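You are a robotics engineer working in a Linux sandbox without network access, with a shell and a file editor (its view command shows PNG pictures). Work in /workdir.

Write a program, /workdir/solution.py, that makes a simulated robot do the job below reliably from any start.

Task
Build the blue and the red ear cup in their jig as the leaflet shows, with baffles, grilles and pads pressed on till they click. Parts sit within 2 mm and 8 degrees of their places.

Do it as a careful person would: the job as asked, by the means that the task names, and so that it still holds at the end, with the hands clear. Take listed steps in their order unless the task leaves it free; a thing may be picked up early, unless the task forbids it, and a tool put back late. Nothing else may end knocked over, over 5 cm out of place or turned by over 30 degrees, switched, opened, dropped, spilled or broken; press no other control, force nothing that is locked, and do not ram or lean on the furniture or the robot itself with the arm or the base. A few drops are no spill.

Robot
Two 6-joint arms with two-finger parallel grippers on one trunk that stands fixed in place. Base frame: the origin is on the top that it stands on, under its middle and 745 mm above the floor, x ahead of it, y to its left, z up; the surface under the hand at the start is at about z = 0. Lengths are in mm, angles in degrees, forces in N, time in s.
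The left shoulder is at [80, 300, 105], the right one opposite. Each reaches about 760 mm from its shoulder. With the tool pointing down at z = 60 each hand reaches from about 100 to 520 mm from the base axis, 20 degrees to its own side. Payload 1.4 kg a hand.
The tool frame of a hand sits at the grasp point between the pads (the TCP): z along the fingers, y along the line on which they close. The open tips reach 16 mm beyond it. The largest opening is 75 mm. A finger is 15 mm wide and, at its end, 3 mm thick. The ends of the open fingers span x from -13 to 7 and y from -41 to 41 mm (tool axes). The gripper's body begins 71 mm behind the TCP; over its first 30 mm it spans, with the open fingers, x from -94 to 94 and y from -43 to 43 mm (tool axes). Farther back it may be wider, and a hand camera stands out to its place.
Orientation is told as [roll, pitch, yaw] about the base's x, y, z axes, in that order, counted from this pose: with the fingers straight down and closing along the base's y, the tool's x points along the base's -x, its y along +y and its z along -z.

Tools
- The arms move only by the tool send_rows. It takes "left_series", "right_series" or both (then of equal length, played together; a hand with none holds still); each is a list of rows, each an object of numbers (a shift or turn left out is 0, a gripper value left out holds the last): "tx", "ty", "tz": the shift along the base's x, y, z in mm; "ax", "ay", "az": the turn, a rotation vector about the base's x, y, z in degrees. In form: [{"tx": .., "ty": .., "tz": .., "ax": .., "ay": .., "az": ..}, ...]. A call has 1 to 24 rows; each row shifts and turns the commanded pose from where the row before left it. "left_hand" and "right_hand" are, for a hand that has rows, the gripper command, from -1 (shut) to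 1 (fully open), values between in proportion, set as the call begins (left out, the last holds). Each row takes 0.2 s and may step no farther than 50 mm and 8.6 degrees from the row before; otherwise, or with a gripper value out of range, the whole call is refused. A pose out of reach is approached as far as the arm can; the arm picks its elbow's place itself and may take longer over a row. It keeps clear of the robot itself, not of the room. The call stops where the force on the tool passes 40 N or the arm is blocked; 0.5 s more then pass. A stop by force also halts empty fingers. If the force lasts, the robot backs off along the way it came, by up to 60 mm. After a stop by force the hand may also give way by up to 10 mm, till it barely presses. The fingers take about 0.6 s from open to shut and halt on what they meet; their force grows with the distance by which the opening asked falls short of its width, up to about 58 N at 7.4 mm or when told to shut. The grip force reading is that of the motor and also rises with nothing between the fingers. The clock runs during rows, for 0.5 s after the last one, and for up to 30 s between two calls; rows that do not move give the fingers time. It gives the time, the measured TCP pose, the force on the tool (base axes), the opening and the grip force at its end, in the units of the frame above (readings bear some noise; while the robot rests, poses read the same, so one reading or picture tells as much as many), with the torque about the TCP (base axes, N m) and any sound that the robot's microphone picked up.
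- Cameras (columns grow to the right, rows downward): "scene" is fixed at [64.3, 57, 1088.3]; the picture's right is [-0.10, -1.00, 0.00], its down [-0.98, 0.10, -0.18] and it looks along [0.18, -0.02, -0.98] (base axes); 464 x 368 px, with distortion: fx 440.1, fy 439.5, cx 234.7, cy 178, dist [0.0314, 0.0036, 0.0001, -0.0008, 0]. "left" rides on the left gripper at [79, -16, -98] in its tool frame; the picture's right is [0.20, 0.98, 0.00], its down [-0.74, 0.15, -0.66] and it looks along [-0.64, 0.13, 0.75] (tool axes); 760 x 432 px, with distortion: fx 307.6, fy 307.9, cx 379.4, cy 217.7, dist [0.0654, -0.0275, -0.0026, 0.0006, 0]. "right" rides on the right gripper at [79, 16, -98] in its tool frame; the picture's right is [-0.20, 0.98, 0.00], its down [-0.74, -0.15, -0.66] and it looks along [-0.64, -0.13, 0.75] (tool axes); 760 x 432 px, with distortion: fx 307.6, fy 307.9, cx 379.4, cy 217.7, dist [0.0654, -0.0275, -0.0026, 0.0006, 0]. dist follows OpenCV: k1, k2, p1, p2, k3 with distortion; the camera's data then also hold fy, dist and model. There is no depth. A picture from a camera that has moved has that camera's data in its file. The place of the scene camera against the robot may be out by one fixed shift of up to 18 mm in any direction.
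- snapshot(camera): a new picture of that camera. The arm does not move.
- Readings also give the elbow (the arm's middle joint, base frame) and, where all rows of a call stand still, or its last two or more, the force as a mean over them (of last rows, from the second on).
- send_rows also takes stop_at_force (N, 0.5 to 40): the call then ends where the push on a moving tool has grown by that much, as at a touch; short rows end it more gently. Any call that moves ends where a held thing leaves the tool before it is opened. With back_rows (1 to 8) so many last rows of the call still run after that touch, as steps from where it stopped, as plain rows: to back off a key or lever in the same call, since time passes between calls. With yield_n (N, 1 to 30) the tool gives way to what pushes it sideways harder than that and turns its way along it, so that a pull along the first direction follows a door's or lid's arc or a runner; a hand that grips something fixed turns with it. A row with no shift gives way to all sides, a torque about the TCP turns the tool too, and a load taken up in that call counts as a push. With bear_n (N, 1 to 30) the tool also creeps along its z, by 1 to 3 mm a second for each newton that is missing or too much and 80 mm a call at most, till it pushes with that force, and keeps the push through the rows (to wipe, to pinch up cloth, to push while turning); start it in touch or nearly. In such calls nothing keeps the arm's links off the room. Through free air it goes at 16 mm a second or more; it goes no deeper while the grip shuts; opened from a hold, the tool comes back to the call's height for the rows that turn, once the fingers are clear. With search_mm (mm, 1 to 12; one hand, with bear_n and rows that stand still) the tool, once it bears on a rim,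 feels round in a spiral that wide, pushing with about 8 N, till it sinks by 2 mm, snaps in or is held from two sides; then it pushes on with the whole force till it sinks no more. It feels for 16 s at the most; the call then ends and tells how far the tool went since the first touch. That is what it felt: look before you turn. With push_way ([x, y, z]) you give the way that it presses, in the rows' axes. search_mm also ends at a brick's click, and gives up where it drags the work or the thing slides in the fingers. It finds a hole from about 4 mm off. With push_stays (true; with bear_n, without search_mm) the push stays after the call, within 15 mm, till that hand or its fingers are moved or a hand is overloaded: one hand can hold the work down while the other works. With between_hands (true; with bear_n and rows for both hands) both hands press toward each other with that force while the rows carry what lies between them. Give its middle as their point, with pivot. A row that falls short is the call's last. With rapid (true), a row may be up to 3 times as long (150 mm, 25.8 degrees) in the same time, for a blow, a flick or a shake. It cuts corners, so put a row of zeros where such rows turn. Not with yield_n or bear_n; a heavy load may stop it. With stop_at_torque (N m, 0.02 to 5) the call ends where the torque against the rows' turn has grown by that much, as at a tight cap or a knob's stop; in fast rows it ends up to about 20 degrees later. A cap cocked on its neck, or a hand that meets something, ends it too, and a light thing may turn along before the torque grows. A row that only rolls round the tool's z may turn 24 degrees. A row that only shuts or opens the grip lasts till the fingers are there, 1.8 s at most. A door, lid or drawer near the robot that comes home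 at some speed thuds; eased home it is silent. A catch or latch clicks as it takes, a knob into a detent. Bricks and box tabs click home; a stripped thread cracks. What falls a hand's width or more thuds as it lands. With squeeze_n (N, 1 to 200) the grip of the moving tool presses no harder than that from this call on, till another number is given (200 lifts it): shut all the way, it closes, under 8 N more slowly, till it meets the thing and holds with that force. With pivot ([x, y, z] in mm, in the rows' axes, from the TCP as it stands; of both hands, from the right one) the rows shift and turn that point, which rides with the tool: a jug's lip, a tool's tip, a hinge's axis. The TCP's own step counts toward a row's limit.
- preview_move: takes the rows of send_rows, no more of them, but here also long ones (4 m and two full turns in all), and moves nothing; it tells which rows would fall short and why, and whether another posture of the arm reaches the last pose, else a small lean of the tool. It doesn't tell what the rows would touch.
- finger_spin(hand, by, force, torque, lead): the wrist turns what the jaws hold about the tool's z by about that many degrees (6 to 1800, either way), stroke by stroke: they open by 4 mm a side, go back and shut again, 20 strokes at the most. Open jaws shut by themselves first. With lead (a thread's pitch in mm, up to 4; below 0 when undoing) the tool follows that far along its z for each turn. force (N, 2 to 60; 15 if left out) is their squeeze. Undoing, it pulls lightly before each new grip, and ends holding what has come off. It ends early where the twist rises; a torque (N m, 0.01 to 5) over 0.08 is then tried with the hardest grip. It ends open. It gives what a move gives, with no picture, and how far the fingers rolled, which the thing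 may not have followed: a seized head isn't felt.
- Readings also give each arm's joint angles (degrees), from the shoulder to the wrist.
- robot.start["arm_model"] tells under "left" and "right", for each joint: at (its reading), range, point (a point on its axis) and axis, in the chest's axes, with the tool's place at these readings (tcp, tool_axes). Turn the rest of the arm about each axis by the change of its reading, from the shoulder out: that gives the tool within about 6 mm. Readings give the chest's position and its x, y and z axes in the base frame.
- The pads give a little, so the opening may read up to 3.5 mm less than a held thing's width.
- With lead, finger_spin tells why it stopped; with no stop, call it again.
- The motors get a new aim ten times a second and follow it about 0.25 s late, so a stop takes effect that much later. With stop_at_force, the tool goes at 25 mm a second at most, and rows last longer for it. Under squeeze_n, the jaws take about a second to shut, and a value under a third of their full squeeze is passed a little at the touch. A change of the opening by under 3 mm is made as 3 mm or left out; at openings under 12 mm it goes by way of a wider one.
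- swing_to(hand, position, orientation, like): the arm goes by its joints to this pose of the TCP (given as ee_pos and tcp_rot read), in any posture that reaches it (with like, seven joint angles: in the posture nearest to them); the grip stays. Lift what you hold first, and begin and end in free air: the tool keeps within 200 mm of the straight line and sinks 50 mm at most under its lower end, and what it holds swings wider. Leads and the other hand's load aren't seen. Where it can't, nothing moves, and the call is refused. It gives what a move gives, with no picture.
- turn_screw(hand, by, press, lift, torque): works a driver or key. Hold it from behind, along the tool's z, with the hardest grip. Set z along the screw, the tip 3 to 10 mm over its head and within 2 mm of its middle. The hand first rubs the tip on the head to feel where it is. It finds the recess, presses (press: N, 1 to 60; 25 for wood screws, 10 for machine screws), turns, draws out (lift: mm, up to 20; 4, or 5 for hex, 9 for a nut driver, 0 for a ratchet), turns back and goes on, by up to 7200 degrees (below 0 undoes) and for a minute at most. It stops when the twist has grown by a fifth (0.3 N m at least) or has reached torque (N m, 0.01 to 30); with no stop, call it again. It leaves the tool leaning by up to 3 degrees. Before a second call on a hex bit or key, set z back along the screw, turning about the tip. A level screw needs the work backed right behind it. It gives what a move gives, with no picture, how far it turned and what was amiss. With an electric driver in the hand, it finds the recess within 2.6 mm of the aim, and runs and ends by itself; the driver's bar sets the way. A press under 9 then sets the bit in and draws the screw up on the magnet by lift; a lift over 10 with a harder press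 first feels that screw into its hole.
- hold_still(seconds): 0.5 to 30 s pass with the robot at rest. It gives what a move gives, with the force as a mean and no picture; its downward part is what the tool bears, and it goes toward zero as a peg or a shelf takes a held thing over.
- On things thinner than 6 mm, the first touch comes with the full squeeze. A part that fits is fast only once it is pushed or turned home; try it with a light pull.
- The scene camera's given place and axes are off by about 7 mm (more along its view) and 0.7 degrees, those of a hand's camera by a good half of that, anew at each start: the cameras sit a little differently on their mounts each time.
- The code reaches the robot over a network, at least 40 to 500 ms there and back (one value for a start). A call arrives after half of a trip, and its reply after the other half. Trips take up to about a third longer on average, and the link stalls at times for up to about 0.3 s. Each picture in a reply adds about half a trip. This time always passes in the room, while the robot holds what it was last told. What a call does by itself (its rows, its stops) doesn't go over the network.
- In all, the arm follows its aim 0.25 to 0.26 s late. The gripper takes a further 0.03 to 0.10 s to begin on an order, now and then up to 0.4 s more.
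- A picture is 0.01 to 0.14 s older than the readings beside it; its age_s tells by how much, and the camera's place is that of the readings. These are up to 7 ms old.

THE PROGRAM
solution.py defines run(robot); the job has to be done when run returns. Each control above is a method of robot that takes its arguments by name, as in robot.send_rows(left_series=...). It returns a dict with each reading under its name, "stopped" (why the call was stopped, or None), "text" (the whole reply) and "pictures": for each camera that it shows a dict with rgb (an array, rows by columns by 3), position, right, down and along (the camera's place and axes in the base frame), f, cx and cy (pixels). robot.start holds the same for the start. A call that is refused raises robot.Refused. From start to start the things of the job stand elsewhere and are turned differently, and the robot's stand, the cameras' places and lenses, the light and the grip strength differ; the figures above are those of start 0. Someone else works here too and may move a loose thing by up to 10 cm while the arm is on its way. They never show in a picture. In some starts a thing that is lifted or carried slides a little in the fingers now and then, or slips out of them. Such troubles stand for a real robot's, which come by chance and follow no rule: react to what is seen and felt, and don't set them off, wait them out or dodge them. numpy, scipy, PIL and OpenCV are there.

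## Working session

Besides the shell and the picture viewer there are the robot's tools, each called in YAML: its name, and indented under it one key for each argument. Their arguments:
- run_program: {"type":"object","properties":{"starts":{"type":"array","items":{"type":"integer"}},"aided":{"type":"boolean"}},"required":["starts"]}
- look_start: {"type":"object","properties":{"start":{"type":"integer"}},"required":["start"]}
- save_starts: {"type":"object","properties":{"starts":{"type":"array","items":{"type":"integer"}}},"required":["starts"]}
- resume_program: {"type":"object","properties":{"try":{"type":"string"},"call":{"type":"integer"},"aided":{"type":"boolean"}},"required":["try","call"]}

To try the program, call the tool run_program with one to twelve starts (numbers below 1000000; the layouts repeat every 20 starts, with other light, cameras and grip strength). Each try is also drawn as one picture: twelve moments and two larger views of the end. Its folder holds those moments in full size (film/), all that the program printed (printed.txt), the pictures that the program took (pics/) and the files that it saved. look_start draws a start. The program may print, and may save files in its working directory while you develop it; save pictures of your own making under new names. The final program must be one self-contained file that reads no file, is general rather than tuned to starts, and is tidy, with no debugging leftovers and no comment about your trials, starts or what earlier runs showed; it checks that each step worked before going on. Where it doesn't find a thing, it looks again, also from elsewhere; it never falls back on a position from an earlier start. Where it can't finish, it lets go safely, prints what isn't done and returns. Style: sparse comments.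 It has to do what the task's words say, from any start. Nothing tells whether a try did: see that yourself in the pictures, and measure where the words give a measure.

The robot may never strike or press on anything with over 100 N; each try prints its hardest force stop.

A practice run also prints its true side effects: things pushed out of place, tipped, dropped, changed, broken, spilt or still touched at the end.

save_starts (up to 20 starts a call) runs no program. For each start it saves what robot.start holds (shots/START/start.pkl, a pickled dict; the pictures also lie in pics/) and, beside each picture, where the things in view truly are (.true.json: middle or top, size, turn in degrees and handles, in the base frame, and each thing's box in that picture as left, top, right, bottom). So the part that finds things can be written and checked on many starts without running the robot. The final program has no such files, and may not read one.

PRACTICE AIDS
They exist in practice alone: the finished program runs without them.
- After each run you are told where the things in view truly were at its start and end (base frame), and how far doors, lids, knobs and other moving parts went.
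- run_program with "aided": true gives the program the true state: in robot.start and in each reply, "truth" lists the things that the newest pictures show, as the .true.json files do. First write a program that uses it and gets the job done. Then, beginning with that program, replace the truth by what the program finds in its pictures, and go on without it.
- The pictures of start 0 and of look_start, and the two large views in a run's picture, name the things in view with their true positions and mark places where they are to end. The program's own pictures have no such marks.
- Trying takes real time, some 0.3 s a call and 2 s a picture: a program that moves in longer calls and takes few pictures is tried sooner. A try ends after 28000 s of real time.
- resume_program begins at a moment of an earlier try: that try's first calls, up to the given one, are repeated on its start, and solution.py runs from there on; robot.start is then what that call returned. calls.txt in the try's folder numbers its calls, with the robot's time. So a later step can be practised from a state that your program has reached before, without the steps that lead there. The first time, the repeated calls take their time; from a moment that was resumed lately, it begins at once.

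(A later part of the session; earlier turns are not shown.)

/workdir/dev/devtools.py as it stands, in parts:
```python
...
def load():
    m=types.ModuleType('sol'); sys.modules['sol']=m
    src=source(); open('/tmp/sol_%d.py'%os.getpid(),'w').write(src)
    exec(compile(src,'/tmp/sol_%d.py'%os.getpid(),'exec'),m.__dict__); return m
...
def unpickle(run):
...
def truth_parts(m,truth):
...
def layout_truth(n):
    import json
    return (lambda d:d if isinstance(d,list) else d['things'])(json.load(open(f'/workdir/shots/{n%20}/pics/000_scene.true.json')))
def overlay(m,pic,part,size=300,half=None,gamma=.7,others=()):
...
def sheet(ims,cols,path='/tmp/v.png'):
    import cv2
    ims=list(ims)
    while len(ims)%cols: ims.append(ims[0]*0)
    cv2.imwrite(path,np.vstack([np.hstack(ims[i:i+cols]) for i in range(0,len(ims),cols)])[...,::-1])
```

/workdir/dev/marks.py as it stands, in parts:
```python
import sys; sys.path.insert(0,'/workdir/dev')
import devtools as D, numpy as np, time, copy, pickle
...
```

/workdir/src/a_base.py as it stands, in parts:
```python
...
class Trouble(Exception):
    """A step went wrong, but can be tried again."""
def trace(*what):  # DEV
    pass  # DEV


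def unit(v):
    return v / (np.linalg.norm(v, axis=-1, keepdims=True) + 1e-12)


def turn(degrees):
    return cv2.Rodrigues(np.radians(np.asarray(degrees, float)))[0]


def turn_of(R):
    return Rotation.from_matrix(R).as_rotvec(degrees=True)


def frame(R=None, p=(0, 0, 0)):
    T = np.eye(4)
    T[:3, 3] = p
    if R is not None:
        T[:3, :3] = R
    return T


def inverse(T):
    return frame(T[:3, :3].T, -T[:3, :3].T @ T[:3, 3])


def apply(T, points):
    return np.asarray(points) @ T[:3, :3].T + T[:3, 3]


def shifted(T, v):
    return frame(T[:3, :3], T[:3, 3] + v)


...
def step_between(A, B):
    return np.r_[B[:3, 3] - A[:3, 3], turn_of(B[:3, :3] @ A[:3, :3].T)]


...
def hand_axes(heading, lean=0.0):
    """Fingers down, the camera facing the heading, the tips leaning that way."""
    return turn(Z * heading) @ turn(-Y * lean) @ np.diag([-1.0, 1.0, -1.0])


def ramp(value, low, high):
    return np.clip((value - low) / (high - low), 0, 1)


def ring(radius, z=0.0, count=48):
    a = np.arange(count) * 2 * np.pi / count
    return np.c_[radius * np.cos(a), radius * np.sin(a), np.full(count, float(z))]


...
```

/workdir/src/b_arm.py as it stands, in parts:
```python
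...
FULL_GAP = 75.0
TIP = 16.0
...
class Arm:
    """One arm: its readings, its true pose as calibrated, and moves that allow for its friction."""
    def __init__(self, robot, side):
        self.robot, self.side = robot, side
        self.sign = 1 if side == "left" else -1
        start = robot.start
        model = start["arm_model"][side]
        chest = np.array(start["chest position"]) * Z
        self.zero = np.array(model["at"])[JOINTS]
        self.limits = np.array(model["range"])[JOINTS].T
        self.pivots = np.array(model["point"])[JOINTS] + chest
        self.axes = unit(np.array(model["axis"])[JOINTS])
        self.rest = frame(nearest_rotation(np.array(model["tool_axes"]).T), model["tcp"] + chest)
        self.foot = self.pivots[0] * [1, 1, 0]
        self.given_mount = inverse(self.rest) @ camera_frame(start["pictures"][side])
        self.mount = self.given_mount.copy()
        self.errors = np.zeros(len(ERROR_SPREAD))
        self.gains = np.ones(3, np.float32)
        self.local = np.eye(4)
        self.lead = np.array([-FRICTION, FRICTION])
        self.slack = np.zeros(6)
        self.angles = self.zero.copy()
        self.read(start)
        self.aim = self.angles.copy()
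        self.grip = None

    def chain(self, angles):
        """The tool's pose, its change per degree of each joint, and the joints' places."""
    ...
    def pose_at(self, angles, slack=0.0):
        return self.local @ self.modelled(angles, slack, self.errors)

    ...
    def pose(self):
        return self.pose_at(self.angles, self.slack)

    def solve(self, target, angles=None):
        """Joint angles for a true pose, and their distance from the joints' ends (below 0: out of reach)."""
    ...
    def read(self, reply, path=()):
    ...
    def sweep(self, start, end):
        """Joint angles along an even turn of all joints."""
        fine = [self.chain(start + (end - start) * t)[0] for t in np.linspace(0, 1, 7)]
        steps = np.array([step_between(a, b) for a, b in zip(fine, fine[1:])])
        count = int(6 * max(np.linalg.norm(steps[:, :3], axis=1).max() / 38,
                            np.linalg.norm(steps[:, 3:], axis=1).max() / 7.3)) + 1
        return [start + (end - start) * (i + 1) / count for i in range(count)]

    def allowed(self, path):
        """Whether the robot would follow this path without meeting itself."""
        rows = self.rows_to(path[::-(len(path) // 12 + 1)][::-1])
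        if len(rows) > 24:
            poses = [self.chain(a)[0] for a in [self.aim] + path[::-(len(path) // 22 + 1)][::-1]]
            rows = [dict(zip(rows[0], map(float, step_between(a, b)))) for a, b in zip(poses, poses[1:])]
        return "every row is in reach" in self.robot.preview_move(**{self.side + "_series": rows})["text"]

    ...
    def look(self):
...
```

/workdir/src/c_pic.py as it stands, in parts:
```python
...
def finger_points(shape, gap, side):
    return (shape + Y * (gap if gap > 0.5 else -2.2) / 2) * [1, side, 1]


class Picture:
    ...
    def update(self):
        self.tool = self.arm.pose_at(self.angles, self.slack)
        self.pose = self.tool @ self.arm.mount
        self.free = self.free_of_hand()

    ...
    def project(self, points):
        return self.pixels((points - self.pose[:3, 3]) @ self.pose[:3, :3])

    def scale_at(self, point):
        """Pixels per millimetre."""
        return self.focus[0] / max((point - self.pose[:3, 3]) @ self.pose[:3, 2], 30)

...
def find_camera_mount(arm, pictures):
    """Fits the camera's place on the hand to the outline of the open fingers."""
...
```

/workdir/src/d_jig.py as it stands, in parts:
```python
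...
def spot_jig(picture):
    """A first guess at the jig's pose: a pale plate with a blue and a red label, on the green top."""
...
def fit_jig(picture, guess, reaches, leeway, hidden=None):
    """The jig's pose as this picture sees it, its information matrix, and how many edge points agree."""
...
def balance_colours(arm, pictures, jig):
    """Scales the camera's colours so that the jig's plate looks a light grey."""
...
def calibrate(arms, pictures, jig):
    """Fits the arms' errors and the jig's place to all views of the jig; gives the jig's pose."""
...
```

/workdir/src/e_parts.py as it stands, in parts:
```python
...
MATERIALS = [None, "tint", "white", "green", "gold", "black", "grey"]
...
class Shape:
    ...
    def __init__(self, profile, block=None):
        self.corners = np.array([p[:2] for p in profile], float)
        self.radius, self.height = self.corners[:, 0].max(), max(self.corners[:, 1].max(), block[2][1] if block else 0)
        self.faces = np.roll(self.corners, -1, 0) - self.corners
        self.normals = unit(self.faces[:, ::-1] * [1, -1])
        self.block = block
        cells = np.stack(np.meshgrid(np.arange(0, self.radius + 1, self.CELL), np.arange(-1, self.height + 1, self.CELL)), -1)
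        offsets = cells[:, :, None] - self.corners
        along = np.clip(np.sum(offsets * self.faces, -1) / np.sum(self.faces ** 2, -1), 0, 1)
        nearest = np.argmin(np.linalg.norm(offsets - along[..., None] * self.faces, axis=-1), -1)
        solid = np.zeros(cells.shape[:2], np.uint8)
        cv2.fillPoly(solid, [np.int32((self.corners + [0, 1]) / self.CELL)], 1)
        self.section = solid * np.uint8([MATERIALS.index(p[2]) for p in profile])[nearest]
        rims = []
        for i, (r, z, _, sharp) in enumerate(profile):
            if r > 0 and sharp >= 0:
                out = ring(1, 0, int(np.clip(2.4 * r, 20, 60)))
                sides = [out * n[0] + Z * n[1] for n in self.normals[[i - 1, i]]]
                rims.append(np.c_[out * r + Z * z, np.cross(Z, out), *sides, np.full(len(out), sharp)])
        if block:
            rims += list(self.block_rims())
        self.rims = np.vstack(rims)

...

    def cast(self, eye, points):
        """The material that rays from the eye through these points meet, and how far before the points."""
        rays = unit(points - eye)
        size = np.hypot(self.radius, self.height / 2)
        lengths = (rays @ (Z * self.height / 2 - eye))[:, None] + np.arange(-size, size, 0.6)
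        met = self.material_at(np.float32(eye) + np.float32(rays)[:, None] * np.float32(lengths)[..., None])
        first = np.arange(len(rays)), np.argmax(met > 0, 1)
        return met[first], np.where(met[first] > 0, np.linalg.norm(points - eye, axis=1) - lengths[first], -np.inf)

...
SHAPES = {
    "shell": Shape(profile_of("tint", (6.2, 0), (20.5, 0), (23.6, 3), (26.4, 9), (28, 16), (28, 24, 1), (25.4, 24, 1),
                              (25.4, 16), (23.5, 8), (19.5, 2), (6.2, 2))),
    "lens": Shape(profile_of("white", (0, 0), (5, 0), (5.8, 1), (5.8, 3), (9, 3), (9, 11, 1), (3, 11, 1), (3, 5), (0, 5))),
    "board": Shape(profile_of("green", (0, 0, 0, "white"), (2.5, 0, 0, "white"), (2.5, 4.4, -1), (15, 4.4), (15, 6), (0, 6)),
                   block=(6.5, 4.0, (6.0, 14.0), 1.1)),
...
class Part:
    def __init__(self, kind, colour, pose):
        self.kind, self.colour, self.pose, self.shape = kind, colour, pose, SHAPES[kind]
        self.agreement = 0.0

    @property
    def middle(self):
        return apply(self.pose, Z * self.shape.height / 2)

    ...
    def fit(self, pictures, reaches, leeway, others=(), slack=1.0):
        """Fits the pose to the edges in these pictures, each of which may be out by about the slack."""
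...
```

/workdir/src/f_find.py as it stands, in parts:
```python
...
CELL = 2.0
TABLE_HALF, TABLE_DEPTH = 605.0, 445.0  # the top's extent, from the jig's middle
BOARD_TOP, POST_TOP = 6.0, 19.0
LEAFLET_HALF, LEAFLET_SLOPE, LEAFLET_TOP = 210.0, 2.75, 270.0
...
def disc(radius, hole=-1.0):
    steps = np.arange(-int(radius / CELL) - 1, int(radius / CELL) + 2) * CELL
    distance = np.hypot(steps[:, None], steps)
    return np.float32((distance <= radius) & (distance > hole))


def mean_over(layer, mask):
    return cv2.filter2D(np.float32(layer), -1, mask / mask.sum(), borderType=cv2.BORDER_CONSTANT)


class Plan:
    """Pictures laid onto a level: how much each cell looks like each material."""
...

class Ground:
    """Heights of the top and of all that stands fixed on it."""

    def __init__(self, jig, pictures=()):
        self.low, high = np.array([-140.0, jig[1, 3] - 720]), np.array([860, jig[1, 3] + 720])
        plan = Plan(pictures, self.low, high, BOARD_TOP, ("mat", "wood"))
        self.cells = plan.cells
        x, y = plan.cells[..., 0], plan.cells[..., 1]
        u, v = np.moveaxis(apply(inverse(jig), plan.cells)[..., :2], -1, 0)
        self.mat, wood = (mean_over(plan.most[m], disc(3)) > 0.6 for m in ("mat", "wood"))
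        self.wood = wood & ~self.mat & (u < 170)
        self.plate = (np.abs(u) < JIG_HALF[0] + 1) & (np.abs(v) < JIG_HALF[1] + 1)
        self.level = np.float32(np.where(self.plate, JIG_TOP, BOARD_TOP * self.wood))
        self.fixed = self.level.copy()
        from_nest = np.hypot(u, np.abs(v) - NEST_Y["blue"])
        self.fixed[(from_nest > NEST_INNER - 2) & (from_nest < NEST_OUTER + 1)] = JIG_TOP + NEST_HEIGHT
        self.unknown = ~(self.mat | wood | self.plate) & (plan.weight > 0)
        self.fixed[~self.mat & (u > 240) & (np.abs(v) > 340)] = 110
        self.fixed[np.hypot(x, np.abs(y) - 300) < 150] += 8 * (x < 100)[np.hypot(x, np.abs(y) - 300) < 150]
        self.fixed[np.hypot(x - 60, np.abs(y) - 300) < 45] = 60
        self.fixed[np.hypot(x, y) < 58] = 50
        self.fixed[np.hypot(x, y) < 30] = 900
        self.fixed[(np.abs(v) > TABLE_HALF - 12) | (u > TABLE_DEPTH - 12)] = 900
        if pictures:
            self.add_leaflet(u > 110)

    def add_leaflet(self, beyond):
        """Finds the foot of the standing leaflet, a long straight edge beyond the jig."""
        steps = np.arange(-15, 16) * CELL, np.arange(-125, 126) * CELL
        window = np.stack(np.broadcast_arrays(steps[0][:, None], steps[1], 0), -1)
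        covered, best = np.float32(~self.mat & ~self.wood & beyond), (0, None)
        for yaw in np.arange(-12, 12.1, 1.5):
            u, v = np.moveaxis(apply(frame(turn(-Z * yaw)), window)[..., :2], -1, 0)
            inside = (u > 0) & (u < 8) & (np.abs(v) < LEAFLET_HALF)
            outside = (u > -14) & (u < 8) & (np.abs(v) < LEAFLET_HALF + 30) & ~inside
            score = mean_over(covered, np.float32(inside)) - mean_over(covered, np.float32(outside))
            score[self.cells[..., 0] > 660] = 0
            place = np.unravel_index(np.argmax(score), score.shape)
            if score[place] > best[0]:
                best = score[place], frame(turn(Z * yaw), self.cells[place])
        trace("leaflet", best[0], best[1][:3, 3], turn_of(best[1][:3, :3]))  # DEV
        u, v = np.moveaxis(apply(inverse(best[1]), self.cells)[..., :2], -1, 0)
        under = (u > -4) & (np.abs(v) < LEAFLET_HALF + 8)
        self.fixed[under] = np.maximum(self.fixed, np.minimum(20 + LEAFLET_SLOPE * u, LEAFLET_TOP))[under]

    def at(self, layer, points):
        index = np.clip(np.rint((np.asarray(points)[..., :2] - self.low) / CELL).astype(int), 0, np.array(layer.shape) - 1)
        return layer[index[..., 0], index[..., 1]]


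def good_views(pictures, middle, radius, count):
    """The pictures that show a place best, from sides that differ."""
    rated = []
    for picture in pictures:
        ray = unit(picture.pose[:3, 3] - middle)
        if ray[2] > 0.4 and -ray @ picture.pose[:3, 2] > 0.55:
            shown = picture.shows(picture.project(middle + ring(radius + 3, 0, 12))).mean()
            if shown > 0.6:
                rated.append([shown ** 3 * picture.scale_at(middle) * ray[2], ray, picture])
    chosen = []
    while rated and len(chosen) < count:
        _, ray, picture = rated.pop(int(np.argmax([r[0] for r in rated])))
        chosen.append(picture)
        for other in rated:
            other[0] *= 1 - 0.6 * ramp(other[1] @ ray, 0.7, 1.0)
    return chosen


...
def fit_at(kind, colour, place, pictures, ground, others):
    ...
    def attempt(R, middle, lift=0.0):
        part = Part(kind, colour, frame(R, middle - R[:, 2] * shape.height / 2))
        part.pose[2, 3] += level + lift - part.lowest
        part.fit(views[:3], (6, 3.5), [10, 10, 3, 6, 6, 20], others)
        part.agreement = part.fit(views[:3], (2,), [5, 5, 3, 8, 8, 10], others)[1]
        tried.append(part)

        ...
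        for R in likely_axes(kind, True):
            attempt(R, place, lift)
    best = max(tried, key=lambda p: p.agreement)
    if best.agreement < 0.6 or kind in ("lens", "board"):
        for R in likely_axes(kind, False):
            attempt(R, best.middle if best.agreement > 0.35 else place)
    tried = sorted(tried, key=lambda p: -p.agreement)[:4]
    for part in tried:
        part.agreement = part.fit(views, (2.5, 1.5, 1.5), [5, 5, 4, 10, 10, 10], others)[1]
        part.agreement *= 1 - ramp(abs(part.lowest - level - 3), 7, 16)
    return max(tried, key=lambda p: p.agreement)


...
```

View /workdir/start0/pics/000_scene.png

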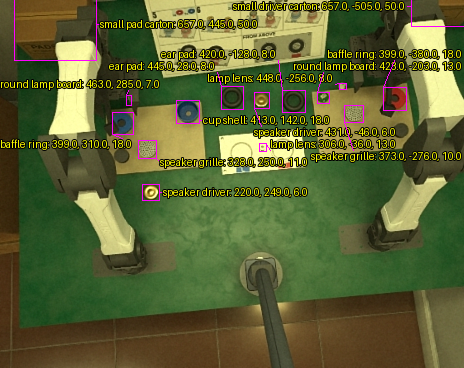

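```bash
cd /workdir; cat > dev/t8.py <<'E'
import sys; sys.path.insert(0,'/workdir/dev')
import devtools as D, numpy as np, pickle, glob, copy, cv2
m=D.load()
kinds=sys.argv[1].split(','); N=int(sys.argv[2]); ims=[]
best={k:[] for k in kinds}
for f in sorted(glob.glob('/tmp/marks_*.pkl')):
    b,parts,res,P=pickle.load(open(f,'rb'))
    for ip,i,sh,s in res:
        part=parts[ip]
        if part.kind in kinds:
            q=m.Part(part.kind,part.colour,P[i].pose@s)
            sc=P[i].scale_at(q.middle); el=np.degrees(np.arcsin(m.unit(P[i].pose[:3,3]-q.middle)[2]))
            if sc>1.25 and sh>.3:
                im=D.overlay(m,P[i],q,330); 
                c=P[i].project(q.middle); h=(q.shape.radius+7)*sc*1.15; k=165/h
                raw=cv2.warpAffine(P[i].raw,np.array([[k,0,165-k*c[0]],[0,k,165-k*c[1]]]),(330,330),flags=cv2.INTER_CUBIC); raw=((raw/255.)**.6*255).astype(np.uint8)
                cv2.putText(im,'%.1f %d %.2f'%(sc,el,sh),(3,14),0,.5,(255,255,255))
                best[part.kind].append((sc,el,raw,im))
for k in kinds:
    L=sorted(best[k],key=lambda a:-a[0]); print(k,len(L))
    lo=[a for a in L if a[1]<45][:N//2]; hi=[a for a in L if a[1]>=45][:N-len(lo)]
    ims+=[a[2] for a in lo+hi]+[a[3] for a in lo+hi]
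D.sheet(ims,N)
E
python3 dev/t8.py baffle,driver 4
```

```text
baffle 18
driver 37
```

View /tmp/v.png

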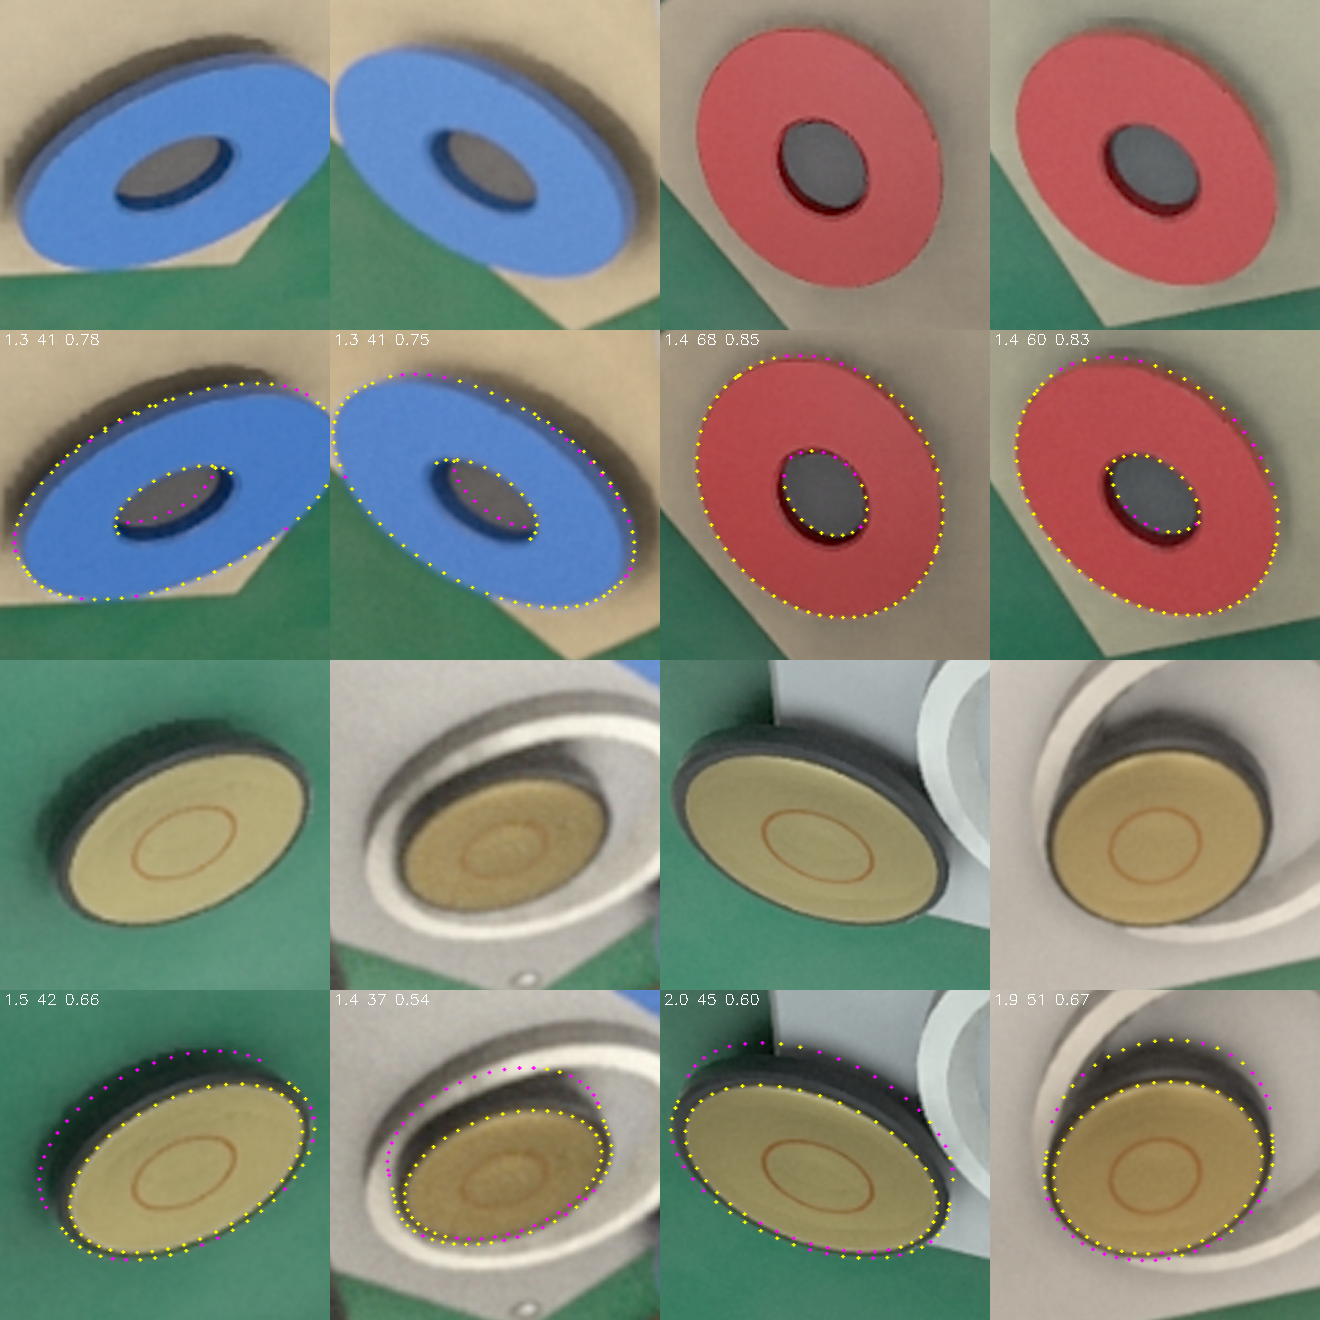

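```bash
cd /workdir; cat > /tmp/k.py <<'E'
import sys; sys.path.insert(0,'/workdir/dev')
import devtools as D, numpy as np
np.set_printoptions(precision=3,suppress=True,linewidth=200)
m=D.load()
for run in ['012_start21','012_start22','012_start26']:
    d=D.unpickle(run); b=d['bench']; arms={a.side:a for a in b.arms}; A=[];B=[]
    for side,aim,before,ang,F,M,t in d['sends']:
        J=arms[side].chain(ang)[1]
        tau=np.degrees(J[:3].T@F)/1000+J[3:].T@M
        A.append(aim-ang); B.append(tau)
    A=np.array(A);B=np.array(B)
    print(run,[np.polyfit(A[:,j],B[:,j],1).round(3) for j in range(6)],[np.corrcoef(A[:,j],B[:,j])[0,1].round(2) for j in range(6)])
print(b.arms[0].limits,b.arms[0].pivots,b.arms[0].axes,b.arms[0].zero,b.arms[0].rest)
E
python3 /tmp/k.py
```

```text
012_start21 [array([-0.672, -0.033]), array([0.509, 0.164]), array([-2.22,  0.14]), array([ 0.282, -0.093]), array([-0.128, -0.011]), array([-0.042,  0.011])] [np.float64(-0.62), np.float64(0.74), np.float64(-0.94), np.float64(0.12), np.float64(-0.36), np.float64(-0.28)]
012_start22 [array([-0.489, -0.026]), array([0.548, 0.156]), array([-2.223, -0.056]), array([ 0.134, -0.176]), array([-0.131, -0.012]), array([-0.04 ,  0.018])] [np.float64(-0.56), np.float64(0.81), np.float64(-0.9), np.float64(0.05), np.float64(-0.33), np.float64(-0.27)]
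012_start26 [array([-0.525,  0.001]), array([0.489, 0.165]), array([-1.705, -0.071]), array([-0.099, -0.132]), array([-0.189, -0.029]), array([-0.061,  0.002])] [np.float64(-0.52), np.float64(0.67), np.float64(-0.75), np.float64(-0.04), np.float64(-0.39), np.float64(-0.42)]
[[-148.  -88.    2.  -88.    2. -118.]
 [ 173.  118.  175.   88.  178.  118.]] [[ 60.  300.   64.2]
 [ 80.  299.8 105.1]
 [192.1 298.7 344.1]
 [444.2 296.3 353.6]
 [482.7 296.  279.1]
 [442.7 295.9 244.3]] [[ 0.     0.    -1.   ]
 [ 0.009  1.     0.   ]
 [ 0.009  1.     0.   ]
 [ 0.009  1.     0.   ]
 [ 1.    -0.009 -0.013]
 [ 0.013  0.012  1.   ]] [ 0.55 25.14 76.48 79.14 89.32  0.85] [[ -1.     -0.006  -0.013 397.   ]
 [ -0.005   1.     -0.012 294.2  ]
 [  0.013  -0.012  -1.    113.9  ]
 [  0.      0.      0.      1.   ]]
```

```bash
cd /workdir; python3 - <<'E'
import re
s=open('src/e_parts.py').read()
s=s.replace('''        self.section = solid * np.uint8([MATERIALS.index(p[2]) for p in profile])[nearest]
''','''        self.section = solid * np.uint8([MATERIALS.index(p[2]) for p in profile])[nearest]
        self.distances = self.CELL * cv2.distanceTransform(np.pad(1 - solid, ((120, 120), (0, 120)), constant_values=1), cv2.DIST_L2, 5)
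''')
s=s.replace('''    def cast(self, eye, points):''','''    def distance(self, points):
        """How far points lie from the part, up to about 12 mm."""
        x, y, z = np.moveaxis(points, -1, 0)
        rows, columns = self.distances.shape
        found = self.distances[np.clip((z + 13) / self.CELL + 0.5, 0, rows - 1).astype(int),
                               np.minimum(np.hypot(x, y) / self.CELL + 0.5, columns - 1).astype(int)]
        if self.block:
            long, short, (low, high), _ = self.block
            found = np.minimum(found, np.linalg.norm(np.maximum(
                np.abs(points - Z * (low + high) / 2) - [long, short, (high - low) / 2], 0), axis=-1))
        return found

    def cast(self, eye, points):''')
open('src/e_parts.py','w').write(s)

s=open('src/f_find.py').read()
a=s.index('class Ground:'); b=s.index('def good_views')
s=s[:a]+'''class Ground:
    """Heights of the top and of all that stands fixed on it; without pictures, the worst that is likely."""

    def __init__(self, jig, pictures=(), doubt=0.0):
        self.low, high = np.array([-140.0, jig[1, 3] - 720]), np.array([860, jig[1, 3] + 720])
        plan = Plan(pictures, self.low, high, BOARD_TOP, ("mat", "wood"))
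        self.cells = plan.cells
        x, y = plan.cells[..., 0], plan.cells[..., 1]
        u, v = np.moveaxis(apply(inverse(jig), plan.cells)[..., :2], -1, 0)
        self.mat, wood = (mean_over(plan.most[m], disc(3)) > 0.6 for m in ("mat", "wood"))
        self.wood = wood & ~self.mat & (u < 170)
        self.plate = (np.abs(u) < JIG_HALF[0] + 1) & (np.abs(v) < JIG_HALF[1] + 1)
        self.level = np.float32(np.where(self.plate, JIG_TOP, BOARD_TOP * self.wood))
        self.fixed = self.level.copy()
        from_nest = np.hypot(u, np.abs(v) - NEST_Y["blue"])
        self.fixed[(from_nest > NEST_INNER - 2) & (from_nest < NEST_OUTER + 1)] = JIG_TOP + NEST_HEIGHT
        self.unknown = ~(self.mat | wood | self.plate)
        wide = cv2.morphologyEx(np.uint8(~self.mat), cv2.MORPH_OPEN, np.ones((36, 36), np.uint8)) > 0
        self.fixed[wide & (u > 240) & (np.abs(v) > 340)] = CARTON_TOP
        self.fixed[(x < 100) & (np.abs(np.abs(y) - 300) < 104)] = 12
        self.fixed[np.hypot(x - 60, np.abs(y) - 300) < 45] = 130
        self.fixed[np.hypot(x, y) < 58] = 50
        self.fixed[np.hypot(x, y) < 30] = 900
        self.fixed[(np.abs(v) > TABLE_HALF - 4 - doubt) | (u > TABLE_DEPTH - 4)] = 900
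        foot = self.find_leaflet(u > 110) if pictures else jig @ frame(p=135 * X)
        u, v = np.moveaxis(apply(inverse(foot), self.cells)[..., :2], -1, 0)
        under = (u > -4) & (np.abs(v) < LEAFLET_HALF + (8 if pictures else 100))
        self.fixed[under] = np.maximum(self.fixed, np.minimum(20 + LEAFLET_SLOPE * u, LEAFLET_TOP))[under]
        self.padded = cv2.dilate(self.fixed, np.uint8(disc(12)))

    def find_leaflet(self, beyond):
        """The foot of the standing leaflet, a long straight edge beyond the jig."""
        steps = np.arange(-15, 16) * CELL, np.arange(-125, 126) * CELL
        window = np.stack(np.broadcast_arrays(steps[0][:, None], steps[1], 0), -1)
        covered, best = np.float32(~self.mat & ~self.wood & beyond), (-1, None)
        for yaw in np.arange(-12, 12.1, 1.5):
            u, v = np.moveaxis(apply(frame(turn(-Z * yaw)), window)[..., :2], -1, 0)
            inside = (u > 0) & (u < 8) & (np.abs(v) < LEAFLET_HALF)
            outside = (u > -14) & (u < 8) & (np.abs(v) < LEAFLET_HALF + 30) & ~inside
            score = mean_over(covered, np.float32(inside)) - mean_over(covered, np.float32(outside))
            score[self.cells[..., 0] > 660] = 0
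            place = np.unravel_index(np.argmax(score), score.shape)
            if score[place] > best[0]:
                best = score[place], frame(turn(Z * yaw), self.cells[place])
        trace("leaflet", best[0], best[1][:3, 3], turn_of(best[1][:3, :3]))  # DEV
        return best[1]

    def at(self, layer, points):
        index = np.clip(np.rint((np.asarray(points)[..., :2] - self.low) / CELL).astype(int), 0, np.array(layer.shape) - 1)
        return layer[index[..., 0], index[..., 1]]


'''+s[b:]
s=s.replace("BOARD_TOP, POST_TOP = 6.0, 19.0","BOARD_TOP, POST_TOP, CARTON_TOP = 6.0, 14.0, 110.0")
s=s.replace('''        part.agreement = part.fit(views[:3], (2,), [5, 5, 3, 8, 8, 10], others)[1]
''','''        part.fit(views[:3], (2,), [5, 5, 3, 8, 8, 10], others)
''').replace('''        part.agreement = part.fit(views, (2.5, 1.5, 1.5), [5, 5, 4, 10, 10, 10], others)[1]
''','''        part.fit(views, (2.5, 1.5, 1.5), [5, 5, 4, 10, 10, 10], others)
''')
open('src/f_find.py','w').write(s)
E
cat > src/g_survey.py <<'E'
# ---------------------------------------------------------------- getting about

AROUND = unit(np.array([[x, y, z] for x in (-1, 0, 1) for y in (-1, 0, 1) for z in (-1, 0, 1) if x or y or z], float))
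FINGER_SKIN = np.array([[x, y, z] for z in (16, 13, 9, 4, -3, -11.5, -20, -30, -43)
                        for x in np.linspace(-6.5 - 0.874 * (16 - z), 6, 5)
                        for y in (0, np.interp(-z, [-16, 11.5, 43], [2.8, 7.6, 20.6]))])
HAND_SKIN = np.vstack([[[x, y, z] for x in (-94, -70, -46, -23, 0) for y in (-60, -30, 0, 30, 60) for z in (-71, -100, -130)],
                       [79, 0, -104] + AROUND * [28, 44, 28]])


def finger_skin(gap):
    return np.vstack([finger_points(FINGER_SKIN, gap, side) for side in (1, -1)])


def arm_skin(arm, angles):
    """Points on the wrist and the links."""
    pivots = arm.chain(angles)[2]
    balls = [(pivots[5], 42), (pivots[4], 55), (pivots[3], 50), (pivots[2], 50)]
    balls += [(pivots[2] + t * (pivots[3] - pivots[2]), 40) for t in (0.25, 0.5, 0.75)]
    return np.vstack([middle + radius * AROUND for middle, radius in balls])


class Bench:
    """The two arms, what is known about the things before them, and ways that keep clear of them."""

    def __init__(self, robot):
        self.robot = robot
        self.arms = [Arm(robot, side) for side in ("left", "right")]
        self.jig = None
        self.ground = Ground(frame(p=(245, 0, JIG_TOP)), doubt=135)
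        self.pictures, self.parts = [], []

    def other(self, arm):
        return self.arms[1 - self.arms.index(arm)]

    def room_at(self, points, leave_out=()):
        """The least distance of these points from the top and the parts."""
        room = np.min(points[:, 2] - self.ground.at(self.ground.fixed, points))
        low, high = points.min(0) - 45, points.max(0) + 45
        for part in self.parts:
            if part not in leave_out and np.all(part.pose[:3, 3] > low) and np.all(part.pose[:3, 3] < high):
                room = min(room, part.shape.distance(apply(inverse(part.pose), points)).min())
        return room

    def bulk_clears(self, points, leave_out=()):
        return np.all(points[:, 2] > self.ground.at(self.ground.padded, points) + 8) and self.room_at(points, leave_out) > 6

    def posture_clears(self, arm, angles, gap, room):
        tool, held = arm.pose_at(angles), [arm.held] if arm.held else []
        bulk = np.vstack([apply(tool, HAND_SKIN), arm_skin(arm, angles)])
        tips = [finger_skin(gap)] + [apply(arm.in_hand, part.shape.rims[::3, :3]) for part in held]
        other = self.other(arm)
        near = np.linalg.norm(bulk[:, None] - apply(other.pose, [[0, 0, -20], [-40, 0, -100], [70, 0, -100], [-70, 0, -170]]), axis=-1)
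        tips = apply(tool, np.vstack(tips))
        return (near.min() > 80 and self.bulk_clears(bulk, held) and self.room_at(tips, held) > min(room, 11)
                and np.all(tips[:, 2] > self.ground.at(self.ground.padded, tips) + room))

    def raised(self, arm, angles, by):
        """A posture about so much higher, and drawn in a little."""
        start = arm.chain(angles)[0]
        goal = shifted(start, by * (Z - 0.15 * unit((start[:3, 3] - arm.foot) * [1, 1, 0])))
        for _ in range(6):
            T, J, _ = arm.chain(angles)
            J, miss = J * np.c_[[1, 1, 1, 0.7, 0.7, 0.7]], step_between(T, goal) * [1, 1, 1, 0.7, 0.7, 0.7]
            angles = np.clip(angles + np.linalg.solve(J.T @ J + 0.05 * np.eye(6), J.T @ miss), arm.limits[0] + 2, arm.limits[1] - 2)
        return angles

    def route(self, arm, angles, gap):
        """The lowest way by the joints to a posture that keeps clear of everything, or None."""
        heights = [arm.chain(a)[0][2, 3] for a in (arm.angles, angles)]
        for level in (0, 50, 65, 85, 110, 150, 200):
            if 0 < level <= min(heights):
                continue
            ends = [self.raised(arm, a, level - z) if level > z + 3 else a for a, z in zip((arm.angles, angles), heights)]
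            across = arm.sweep(*ends)
            fine = ends[0] + np.linspace(0, 1, 2 * len(across) + 1)[1:-1, None] * (ends[1] - ends[0])
            if all(self.posture_clears(arm, a, gap, 11) for a in fine):
                path = (arm.sweep(arm.angles, ends[0]) if ends[0] is not arm.angles else []) + across
                path += arm.sweep(ends[1], angles) if ends[1] is not angles else []
                if arm.allowed(path):
                    return path
        return None

    def reach(self, arm, target, like=None):
        """Joint angles for a pose and their distance from the joints' ends."""
        if like is None:
            out = target[:3, 3] - arm.foot
            bearing = np.degrees(np.arctan2(out[1], out[0]))
            twist = (np.degrees(np.arctan2(-target[0, 1], target[1, 1])) - bearing + 180) % 360 - 180
            if abs(twist) > 135 or np.hypot(*out[:2]) > 680:
                return arm.angles, -99.0
            like = np.array([bearing * arm.axes[0, 2], 35, 85, 55, 90, twist * np.sign(arm.axes[5, 2])])
        return arm.solve(target, like)

    def go(self, arm, target, gap=None):
        """Takes the hand to a pose over the top; False if there is no clear way."""
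        angles, margin = self.reach(arm, target)
        widest = max(arm.gap, gap or 0)
        path = margin > 1.5 and self.posture_clears(arm, angles, widest, 0) and self.route(arm, angles, widest)
        if path:
            arm.run(path, gap=gap, rest=2)
        trace("go", arm.side, target[:3, 3].round(), margin, path and len(path))  # DEV
        return bool(path)

    def visit(self, arm, distance, bearing, height, twist, lean, gap=None):
        """Goes to a place given from the arm's foot, or as near to it as there is room."""
        for back in range(4):
            inward = max(bearing, 0) * back / 3
            way = turn(Z * (bearing - inward) * arm.sign)
            target = frame(way @ turn(-Y * (lean + 4 * back)) @ hand_axes(min(twist + inward, 90) * arm.sign),
                           arm.foot + way @ [max(distance - 18 * back, 190), 0, height])
            if self.go(arm, target, gap):
                return True
        return False

    def park(self, arm):
        if arm.parked is not arm.angles and self.visit(arm, *PARKING):
            arm.parked = arm.angles


# Places to look from, for the left arm: distance and bearing from its foot, height, the hand's turn, its lean.
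OVERVIEW = [(300, -25, 185, -10, 10), (250, -50, 175, 0, 6), (290, -35, 170, -35, 6), (330, -15, 165, -50, 8)]
ROUND = [(260, -40, 150, -85, 0), (200, -65, 150, -10, 0), (190, -25, 150, 0, 0), (190, 15, 150, 0, 0),
         (200, 55, 150, 0, 0), (270, 40, 150, 75, 0), (330, 30, 165, 0, 8), (350, 0, 165, 0, 10),
         (350, -25, 165, 20, 10), (350, -45, 165, 25, 10), (300, 5, 150, -80, 0), (300, -10, 150, 80, 0)]
PARKING = (200, 10, 140, 0, 0)
# Views of the jig for the calibration: the hand's offset along its heading, height, turn and lean.
JIG_VIEWS = [(30, 110, 0, 0), (40, 130, 50, 4), (-20, 90, 10, 22), (40, 130, -50, 4), (30, 150, -15, 18), (10, 85, 80, 0)]


def view_jig(bench, picture, rough):
    """Measures the jig in a picture, for the calibration."""
    if rough:
        score, guess = spot_jig(picture)
        if score < 0.015:
            return None
        pose, information, count, share = fit_jig(picture, guess, (12, 8, 5, 3, 2, 2), [20, 20, 20, 5, 5, 5])
    else:
        pose, information, count, share = fit_jig(picture, bench.jig, (8, 5, 3, 2, 2), [5, 5, 5, 1.5, 1.5, 1.5])
    trace("jig", picture.arm.side, rough and round(score, 3), count, round(share, 2), pose[:3, 3].round(1), turn_of(pose[:3, :3]).round(1))  # DEV
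    if count < 90 or share < 0.45:
        return None
    picture.jig_view = (inverse(picture.pose) @ pose, information)
    return pose


def get_bearings(bench, arm):
    """Finds the fingers and the jig with this arm's camera and calibrates the arm."""
    taken = [arm.look() for station in OVERVIEW if bench.visit(arm, *station, gap=FULL_GAP)]
    find_camera_mount(arm, taken)
    for picture in taken:
        picture.update()
    found = [view_jig(bench, picture, True) for picture in taken]
    for station in ROUND[:3] + ROUND[7:]:
        if all(pose is None for pose in found) and bench.visit(arm, *station, gap=0):
            taken.append(arm.look())
            found.append(view_jig(bench, taken[-1], True))
    found = [pose for pose in found if pose is not None]
    if not found:
        raise Trouble("the jig was not found")
    if bench.jig is None:
        bench.jig = frame(turn(Z * turn_of(found[0][:3, :3])[2]), np.r_[found[0][:2, 3], JIG_TOP])
    bench.pictures += taken
    bench.jig = calibrate(bench.arms, bench.pictures, bench.jig)
    bench.ground = Ground(bench.jig, doubt=10)
    out = bench.jig[:3, 3] - arm.foot
    bearing = np.degrees(np.arctan2(out[1], out[0])) * arm.sign
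    for ahead, height, twist, lean in JIG_VIEWS:
        place = out + turn(Z * (bearing + twist) * arm.sign) @ (ahead * X)
        if bench.visit(arm, min(np.hypot(*place[:2]), 400), np.degrees(np.arctan2(place[1], place[0])) * arm.sign,
                       height, twist, lean, gap=0):
            picture = arm.look()
            bench.pictures.append(picture)
            if view_jig(bench, picture, False) is None:
                view_jig(bench, picture, True)
            bench.jig = calibrate(bench.arms, bench.pictures, bench.jig)
    balance_colours(arm, [p for p in bench.pictures if p.arm is arm and p.jig_view is not None], bench.jig)


def look_round(bench, arm):
    taken = [arm.look() for station in ROUND if bench.visit(arm, *station, gap=0)]
    bench.park(arm)
    return taken


E
python3 - <<'E'
s=open('/workdir/src/b_arm.py').read()
s=s.replace("        self.grip = None\n","        self.held = self.in_hand = self.parked = None\n")
open('/workdir/src/b_arm.py','w').write(s)
E
cat > src/h_grasp.py <<'E'
# ---------------------------------------------------------------- grasps

# Width of the gripped wall, height of the fingertips on the part, squeeze, the lean that suits the cup.
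GRIPS = {"shell": (56, 12, 20, 4), "lens": (18, 4.8, 20, 17), "board": (8, 7.4, 20, 4), "baffle": (56, 3.2, 20, 4),
         "driver": (40, 6, 20, 4), "grille": (45, 1.5, 20, 4), "pad": (58, 4, 6, 4)}


class Hold:
    """A way to hold a part: the tool's pose in the part's frame."""

    def __init__(self, kind, azimuth, lean, rise=0.0):
        self.azimuth, self.lean, self.rise = azimuth, lean, rise
        self.width, tips = GRIPS[kind][:2]
        if kind == "board" and azimuth % 180:
            self.width = 13
        R = hand_axes(azimuth, lean)
        if abs(lean) < 50:
            along = 3.5 * np.clip(lean / 25, -1, 1)
            anchor, height = [along, 0, TIP], tips + rise + (6.3 - abs(along)) * abs(np.sin(np.radians(lean)))
        else:
            anchor, height = [0, 0, TIP - 4 + rise], SHAPES[kind].height * 0.64
        self.tool = frame(R, Z * height - R @ anchor)


def leans_of(tool):
    """The tool's lean along its fingers' faces and across them."""
    return np.degrees(np.arcsin(np.clip([-tool[2, 0], tool[2, 1]], -1, 1)))


def hand_cost(bench, tool, gap, part):
    """How tight it is for the hand to come down to this pose; None where there is no room."""
    if tool[2, 2] > -0.72 or not bench.bulk_clears(apply(tool, HAND_SKIN), [part]):
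        return None
    tips = apply(tool, finger_skin(gap))
    sunk = np.vstack([tips + Z * up for up in (0, 4, 9, 15)])
    beside = sunk[:, None] + [[1.5, 0, 0], [-1.5, 0, 0], [0, 1.5, 0], [0, -1.5, 0]]
    above = np.min(tips[:, 2] - bench.ground.at(bench.ground.fixed, tips))
    room = bench.room_at(sunk + 4 * Z, [part], sunk)
    if above < 0.8 or room < 1.2:
        return None
    return 3 / room


E
python3 -c "
import sys; sys.path.insert(0,'/workdir/dev'); import devtools as D; m=D.load()"
```

```text
(no output)
```

```bash
cd /workdir; cat > src/h_grasp.py <<'E'
# ---------------------------------------------------------------- choosing grasps

# Width of the gripped wall, height of the fingertips on the part, squeeze, and the lean that suits the cup.
GRIPS = {"shell": (56, 12, 20, 4), "lens": (18, 4.8, 20, 17), "board": (8, 7.4, 20, 4), "baffle": (56, 3.2, 20, 4),
         "driver": (40, 6, 20, 4), "grille": (45, 1.5, 20, 4), "pad": (58, 4, 6, 4)}
# Height of each part's underside over the jig's plate, in the order of the leaflet.
SEATS = {"shell": 0.0, "lens": 0.0, "board": 6.6, "baffle": 20.0, "driver": 24.0, "grille": 29.0, "pad": 28.0}
LEANS = (-30, -22, -14, -6, 0, 4, 9, 13, 17, 22, 28, 34, 40)
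LET_GO = 6.0


class Hold:
    """A way to hold a part: the tool's pose in the part's frame."""

    def __init__(self, kind, azimuth, lean, rise=0.0):
        self.azimuth, self.lean = azimuth, lean
        self.width, tips = GRIPS[kind][:2]
        if kind == "board" and azimuth % 180:
            self.width = 13
        R = hand_axes(azimuth, lean)
        if abs(lean) < 50:
            along = 3.5 * np.clip(lean / 25, -1, 1)
            anchor, height = [along, 0, TIP], tips + rise + (6.3 - abs(along)) * abs(np.sin(np.radians(lean)))
        else:
            anchor, height = [0, 0, TIP - 3.5 + rise], SHAPES[kind].height * 0.64
        self.tool = frame(R, Z * height - R @ anchor)


def way_out(tool):
    """The steepest way up that keeps the fingers in their planes."""
    return unit(Z - tool[2, 1] * tool[:3, 1])


def hand_cost(bench, tool, gap, part):
    """How tight it is for the hand to come down to this pose; infinite where there is no room."""
    ground, tips = bench.ground, apply(tool, finger_skin(gap))
    if np.min(tips[:, 2] - ground.at(ground.fixed, tips)) < 0.7 or not bench.bulk_clears(apply(tool, HAND_SKIN), [part]):
        return np.inf
    room = bench.room_at(np.vstack([tips + way_out(tool) * up for up in (0, 4, 9, 15)]), [part], ground=False)
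    if room < 1.0:
        return np.inf
    beside = tips[:, None] + ring(3, 0, 4)
    on_step = np.mean(beside[..., 2] < ground.at(ground.fixed, beside))
    on_post = np.mean(ground.at(ground.unknown, beside) & (beside[..., 2] < POST_TOP + 1))
    return 6 / min(room, 10) + 3 * ramp(on_step, 0, 0.02) + 4 * ramp(on_post, 0, 0.05)


def posture_cost(bench, arm, tool):
    """How awkward this pose is for the arm; infinite where it is out of reach."""
    angles, margin = bench.reach(arm, tool)
    if margin < 2.5 or bench.reach(arm, shifted(tool, 22 * Z), angles)[1] < 0.5:
        return np.inf
    if not bench.bulk_clears(arm_skin(arm, angles)):
        return np.inf
    return 6 / margin + 0.6 * (angles[5] / 90) ** 2 + 3 * ramp(angles[2], 135, 165) + 3 * ramp(-angles[2], -50, -25)


def lean_cost(tool):
    lean, roll = np.degrees(np.arcsin(np.clip([-tool[2, 0], tool[2, 1]], -1, 1)))
    if tool[2, 2] > -0.7 or not -35 < lean < 42 or abs(roll) > 32:
        return np.inf
    return ((lean - 3) / 24) ** 2 + (roll / 14) ** 2


def cheapest(options, further):
    """The least of cost + further(option) over (cost, option) pairs, with that option."""
    best = (np.inf, None)
    for cost, option in sorted(options, key=lambda o: o[0]):
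        if cost + 0.3 >= best[0]:
            break
        cost += further(option)
        if cost < best[0]:
            best = (cost, option)
    return best


def headings(arm, place, step=20):
    out = place - arm.foot
    return [(twist, np.degrees(np.arctan2(out[1], out[0])) + twist) for twist in range(-100, 101, step)]


def way_down(bench, arm, part, hold, poses):
    """The cheapest of these (cost, pose of the part) for putting it down with this hold."""
    def further(pose):
        tool = pose @ hold.tool
        cost = lean_cost(tool) + hand_cost(bench, tool, hold.width + LET_GO, part)
        return cost + (posture_cost(bench, arm, tool) if cost < np.inf else 0)
    return cheapest(poses, further)


def seat_poses(bench, arm, part, hold, seat):
    cost = ((hold.lean - GRIPS[part.kind][3]) / 11) ** 2
    if abs(hold.lean) > 41:
        return []
    if part.kind == "board":
        return [(cost, seat @ frame(turn(Z * yaw))) for yaw in (90, -90)]
    return [(cost + abs(twist) / 400, frame(turn(Z * (heading - hold.azimuth)), seat[:3, 3]))
            for twist, heading in headings(arm, seat[:3, 3])]


def spot_poses(bench, arm, part, hold, spots):
    poses = []
    leans = [hold.lean] if part.kind != "lens" else {np.clip(hold.lean, *ends) for ends in ((-32, 40), (-22, 30))}
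    for cost, spot in spots:
        for lean in leans:
            for twist, heading in headings(arm, spot, 50):
                lying = Part(part.kind, None, frame(hand_axes(heading, lean) @ hold.tool[:3, :3].T))
                if lying.tilt < 1 or lying.tilt < part.tilt - 20:
                    lying.pose[:3, 3] = spot - np.r_[lying.middle[:2], lying.lowest]
                    poses.append((cost + abs(twist) / 400 + np.interp(lying.tilt, [0, 20, 45, 110, 160], [0, 1, 6, 12, 30]), lying.pose))
    return poses


class Move:
    """A plan to carry a part: with which arm and hold, how wide to open, and where to put it."""

    def __init__(self, cost, arm=None, hold=None, opening=None, goal=None):
        self.cost, self.arm, self.hold, self.opening, self.goal = cost, arm, hold, opening, goal


def plan_move(bench, part, arm, goals):
    """The best way for an arm to take a part to one of goals(hold)."""
    holds, downs, openings = [], {}, {}
    if part.kind == "board":
        azimuths = range(0, 360, 90)
    else:
        up = part.pose[2, :3]
        azimuths = np.arange(0, 360, 15) + (np.degrees(np.arctan2(up[1], up[0])) if part.tilt > 5 else 0)
    for lean in LEANS + (tuple(range(50, 181, 8)) + tuple(range(-50, -181, -8)) if part.kind == "lens" else ()):
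        for azimuth in azimuths:
            for rise in (0, 1.5, 3) if part.kind not in ("baffle", "grille") else (0, 1.2):
                hold = Hold(part.kind, azimuth, lean, rise)
                tool = part.pose @ hold.tool
                cost = lean_cost(tool) + 0.8 * rise + sum(3 for other, R in part.failed if other is arm and
                                                          np.linalg.norm(turn_of(R.T @ tool[:3, :3])) < 25)
                if cost < np.inf:
                    key = (lean, rise, azimuth if part.kind == "board" else 0)
                    holds.append((cost, (hold, key)))

    def further(option):
        hold, key = option
        if key not in downs:
            downs[key] = way_down(bench, arm, part, hold, goals(hold)) + (hold,)
        tool = part.pose @ hold.tool
        if downs[key][0] == np.inf:
            return np.inf
        cost, openings[hold] = min((hand_cost(bench, tool, hold.width + spare, part) + extra, hold.width + spare)
                                   for spare, extra in ((14, 0), (9, 0.8), (5, 2.5)))
        return downs[key][0] + cost + (posture_cost(bench, arm, tool) if cost < np.inf else 0)

    if np.linalg.norm((part.middle - arm.foot)[:2]) > 660:
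        return Move(np.inf)
    cost, option = cheapest(holds, further)
    if option is None:
        return Move(np.inf)
    hold, (_, goal, first) = option[0], downs[option[1]]
    return Move(cost, arm, hold, openings[hold], goal @ first.tool @ inverse(hold.tool))


E
python3 - <<'E'
s=open('/workdir/src/g_survey.py').read()
s=s.replace('''    def room_at(self, points, leave_out=()):
        """The least distance of these points from the top and the parts."""
        room = np.min(points[:, 2] - self.ground.at(self.ground.fixed, points))
''','''    def room_at(self, points, leave_out=()):
        """The least distance of these points from the parts."""
        room = 12.0
''')
open('/workdir/src/g_survey.py','w').write(s)
s=open('/workdir/src/h_grasp.py').read()
s=s.replace(", [part], ground=False)",", [part])")
open('/workdir/src/h_grasp.py','w').write(s)
s=open('/workdir/src/e_parts.py').read()
s=s.replace("        self.agreement = 0.0\n\n    @property\n    def middle","        self.agreement, self.failed = 0.0, []\n\n    @property\n    def middle")
open('/workdir/src/e_parts.py','w').write(s)
E
cat > /tmp/p.py <<'E'
import sys; sys.path.insert(0,'/workdir/dev')
import devtools as D, numpy as np, time
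np.set_printoptions(precision=1,suppress=True,linewidth=200)
m=D.load()
run=sys.argv[1]
d=D.unpickle(run); b=d['bench']; P=d['pics']
for a in b.arms: a.held=None
b.ground=m.Ground(b.jig,P)
T=D.truth_parts(m,D.layout_truth(int(run.split('start')[1])))
b.parts=T
for p in T:
    b.ground.unknown&=np.linalg.norm((b.ground.cells-p.middle)[...,:2],axis=-1)>p.shape.radius+6
for i,p in enumerate(T):
    if p.t['tilt']: continue
    colour=p.colour or ('blue','red')[i%2]
    seat=b.jig@m.frame(p=(0,m.NEST_Y[colour],m.SEATS[p.kind]))
    for arm in b.arms:
        t=time.time(); mv=m.plan_move(b,p,arm,lambda h:m.seat_poses(b,arm,p,h,seat))
        print(p.kind,colour,p.middle,arm.side,'%.1f'%mv.cost,mv.hold and (mv.hold.azimuth,mv.hold.lean,mv.opening),'%.1fs'%(time.time()-t))
E
python3 /tmp/p.py 012_start21
```

```text
shell blue [114. 128.  12.] left 1.6 (np.int64(345), 4, 70) 1.8s
shell blue [114. 128.  12.] right 1.8 (np.int64(150), 4, 70) 1.8s
lens red [507.  291.    5.5] left 2.0 (np.int64(165), 13, 32) 2.6s
lens red [507.  291.    5.5] right inf None 0.1s
driver blue [201.   23.    5.8] left 1.6 (np.int64(240), 4, 54) 1.9s
driver blue [201.   23.    5.8] right 1.7 (np.int64(0), 4, 54) 1.8s
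shell red [ 286. -313.   18.] left inf None 12.8s
shell red [ 286. -313.   18.] right 1.6 (np.int64(210), 4, 70) 1.7s
board blue [ 395. -130.    7.] left 5.5 (0, 22, 22) 2.0s
board blue [ 395. -130.    7.] right 1.8 (90, 4, 27) 0.5s
driver red [ 500.  -406.     5.8] left inf None 0.0s
driver red [ 500.  -406.     5.8] right 2.0 (np.int64(285), 4, 54) 1.6s
baffle blue [399. 260.  18.] left 1.6 (np.int64(90), 4, 70) 2.1s
baffle blue [399. 260.  18.] right inf None 7.4s
grille red [317.  265.   15.8] left 3.1 (np.int64(90), 13, 59) 4.3s
grille red [317.  265.   15.8] right 17.7 (np.int64(150), 40, 59) 7.2s
pad blue [496.  220.    8.5] left 1.6 (np.int64(240), 4, 72) 1.5s
pad blue [496.  220.    8.5] right inf None 0.0s
baffle red [ 399. -430.   18.] left inf None 0.0s
baffle red [ 399. -430.   18.] right 1.6 (np.int64(60), 4, 70) 2.1s
grille blue [ 317.  -435.    15.8] left inf None 0.0s
grille blue [ 317.  -435.    15.8] right 1.6 (np.int64(60), 4, 59) 2.1s
```

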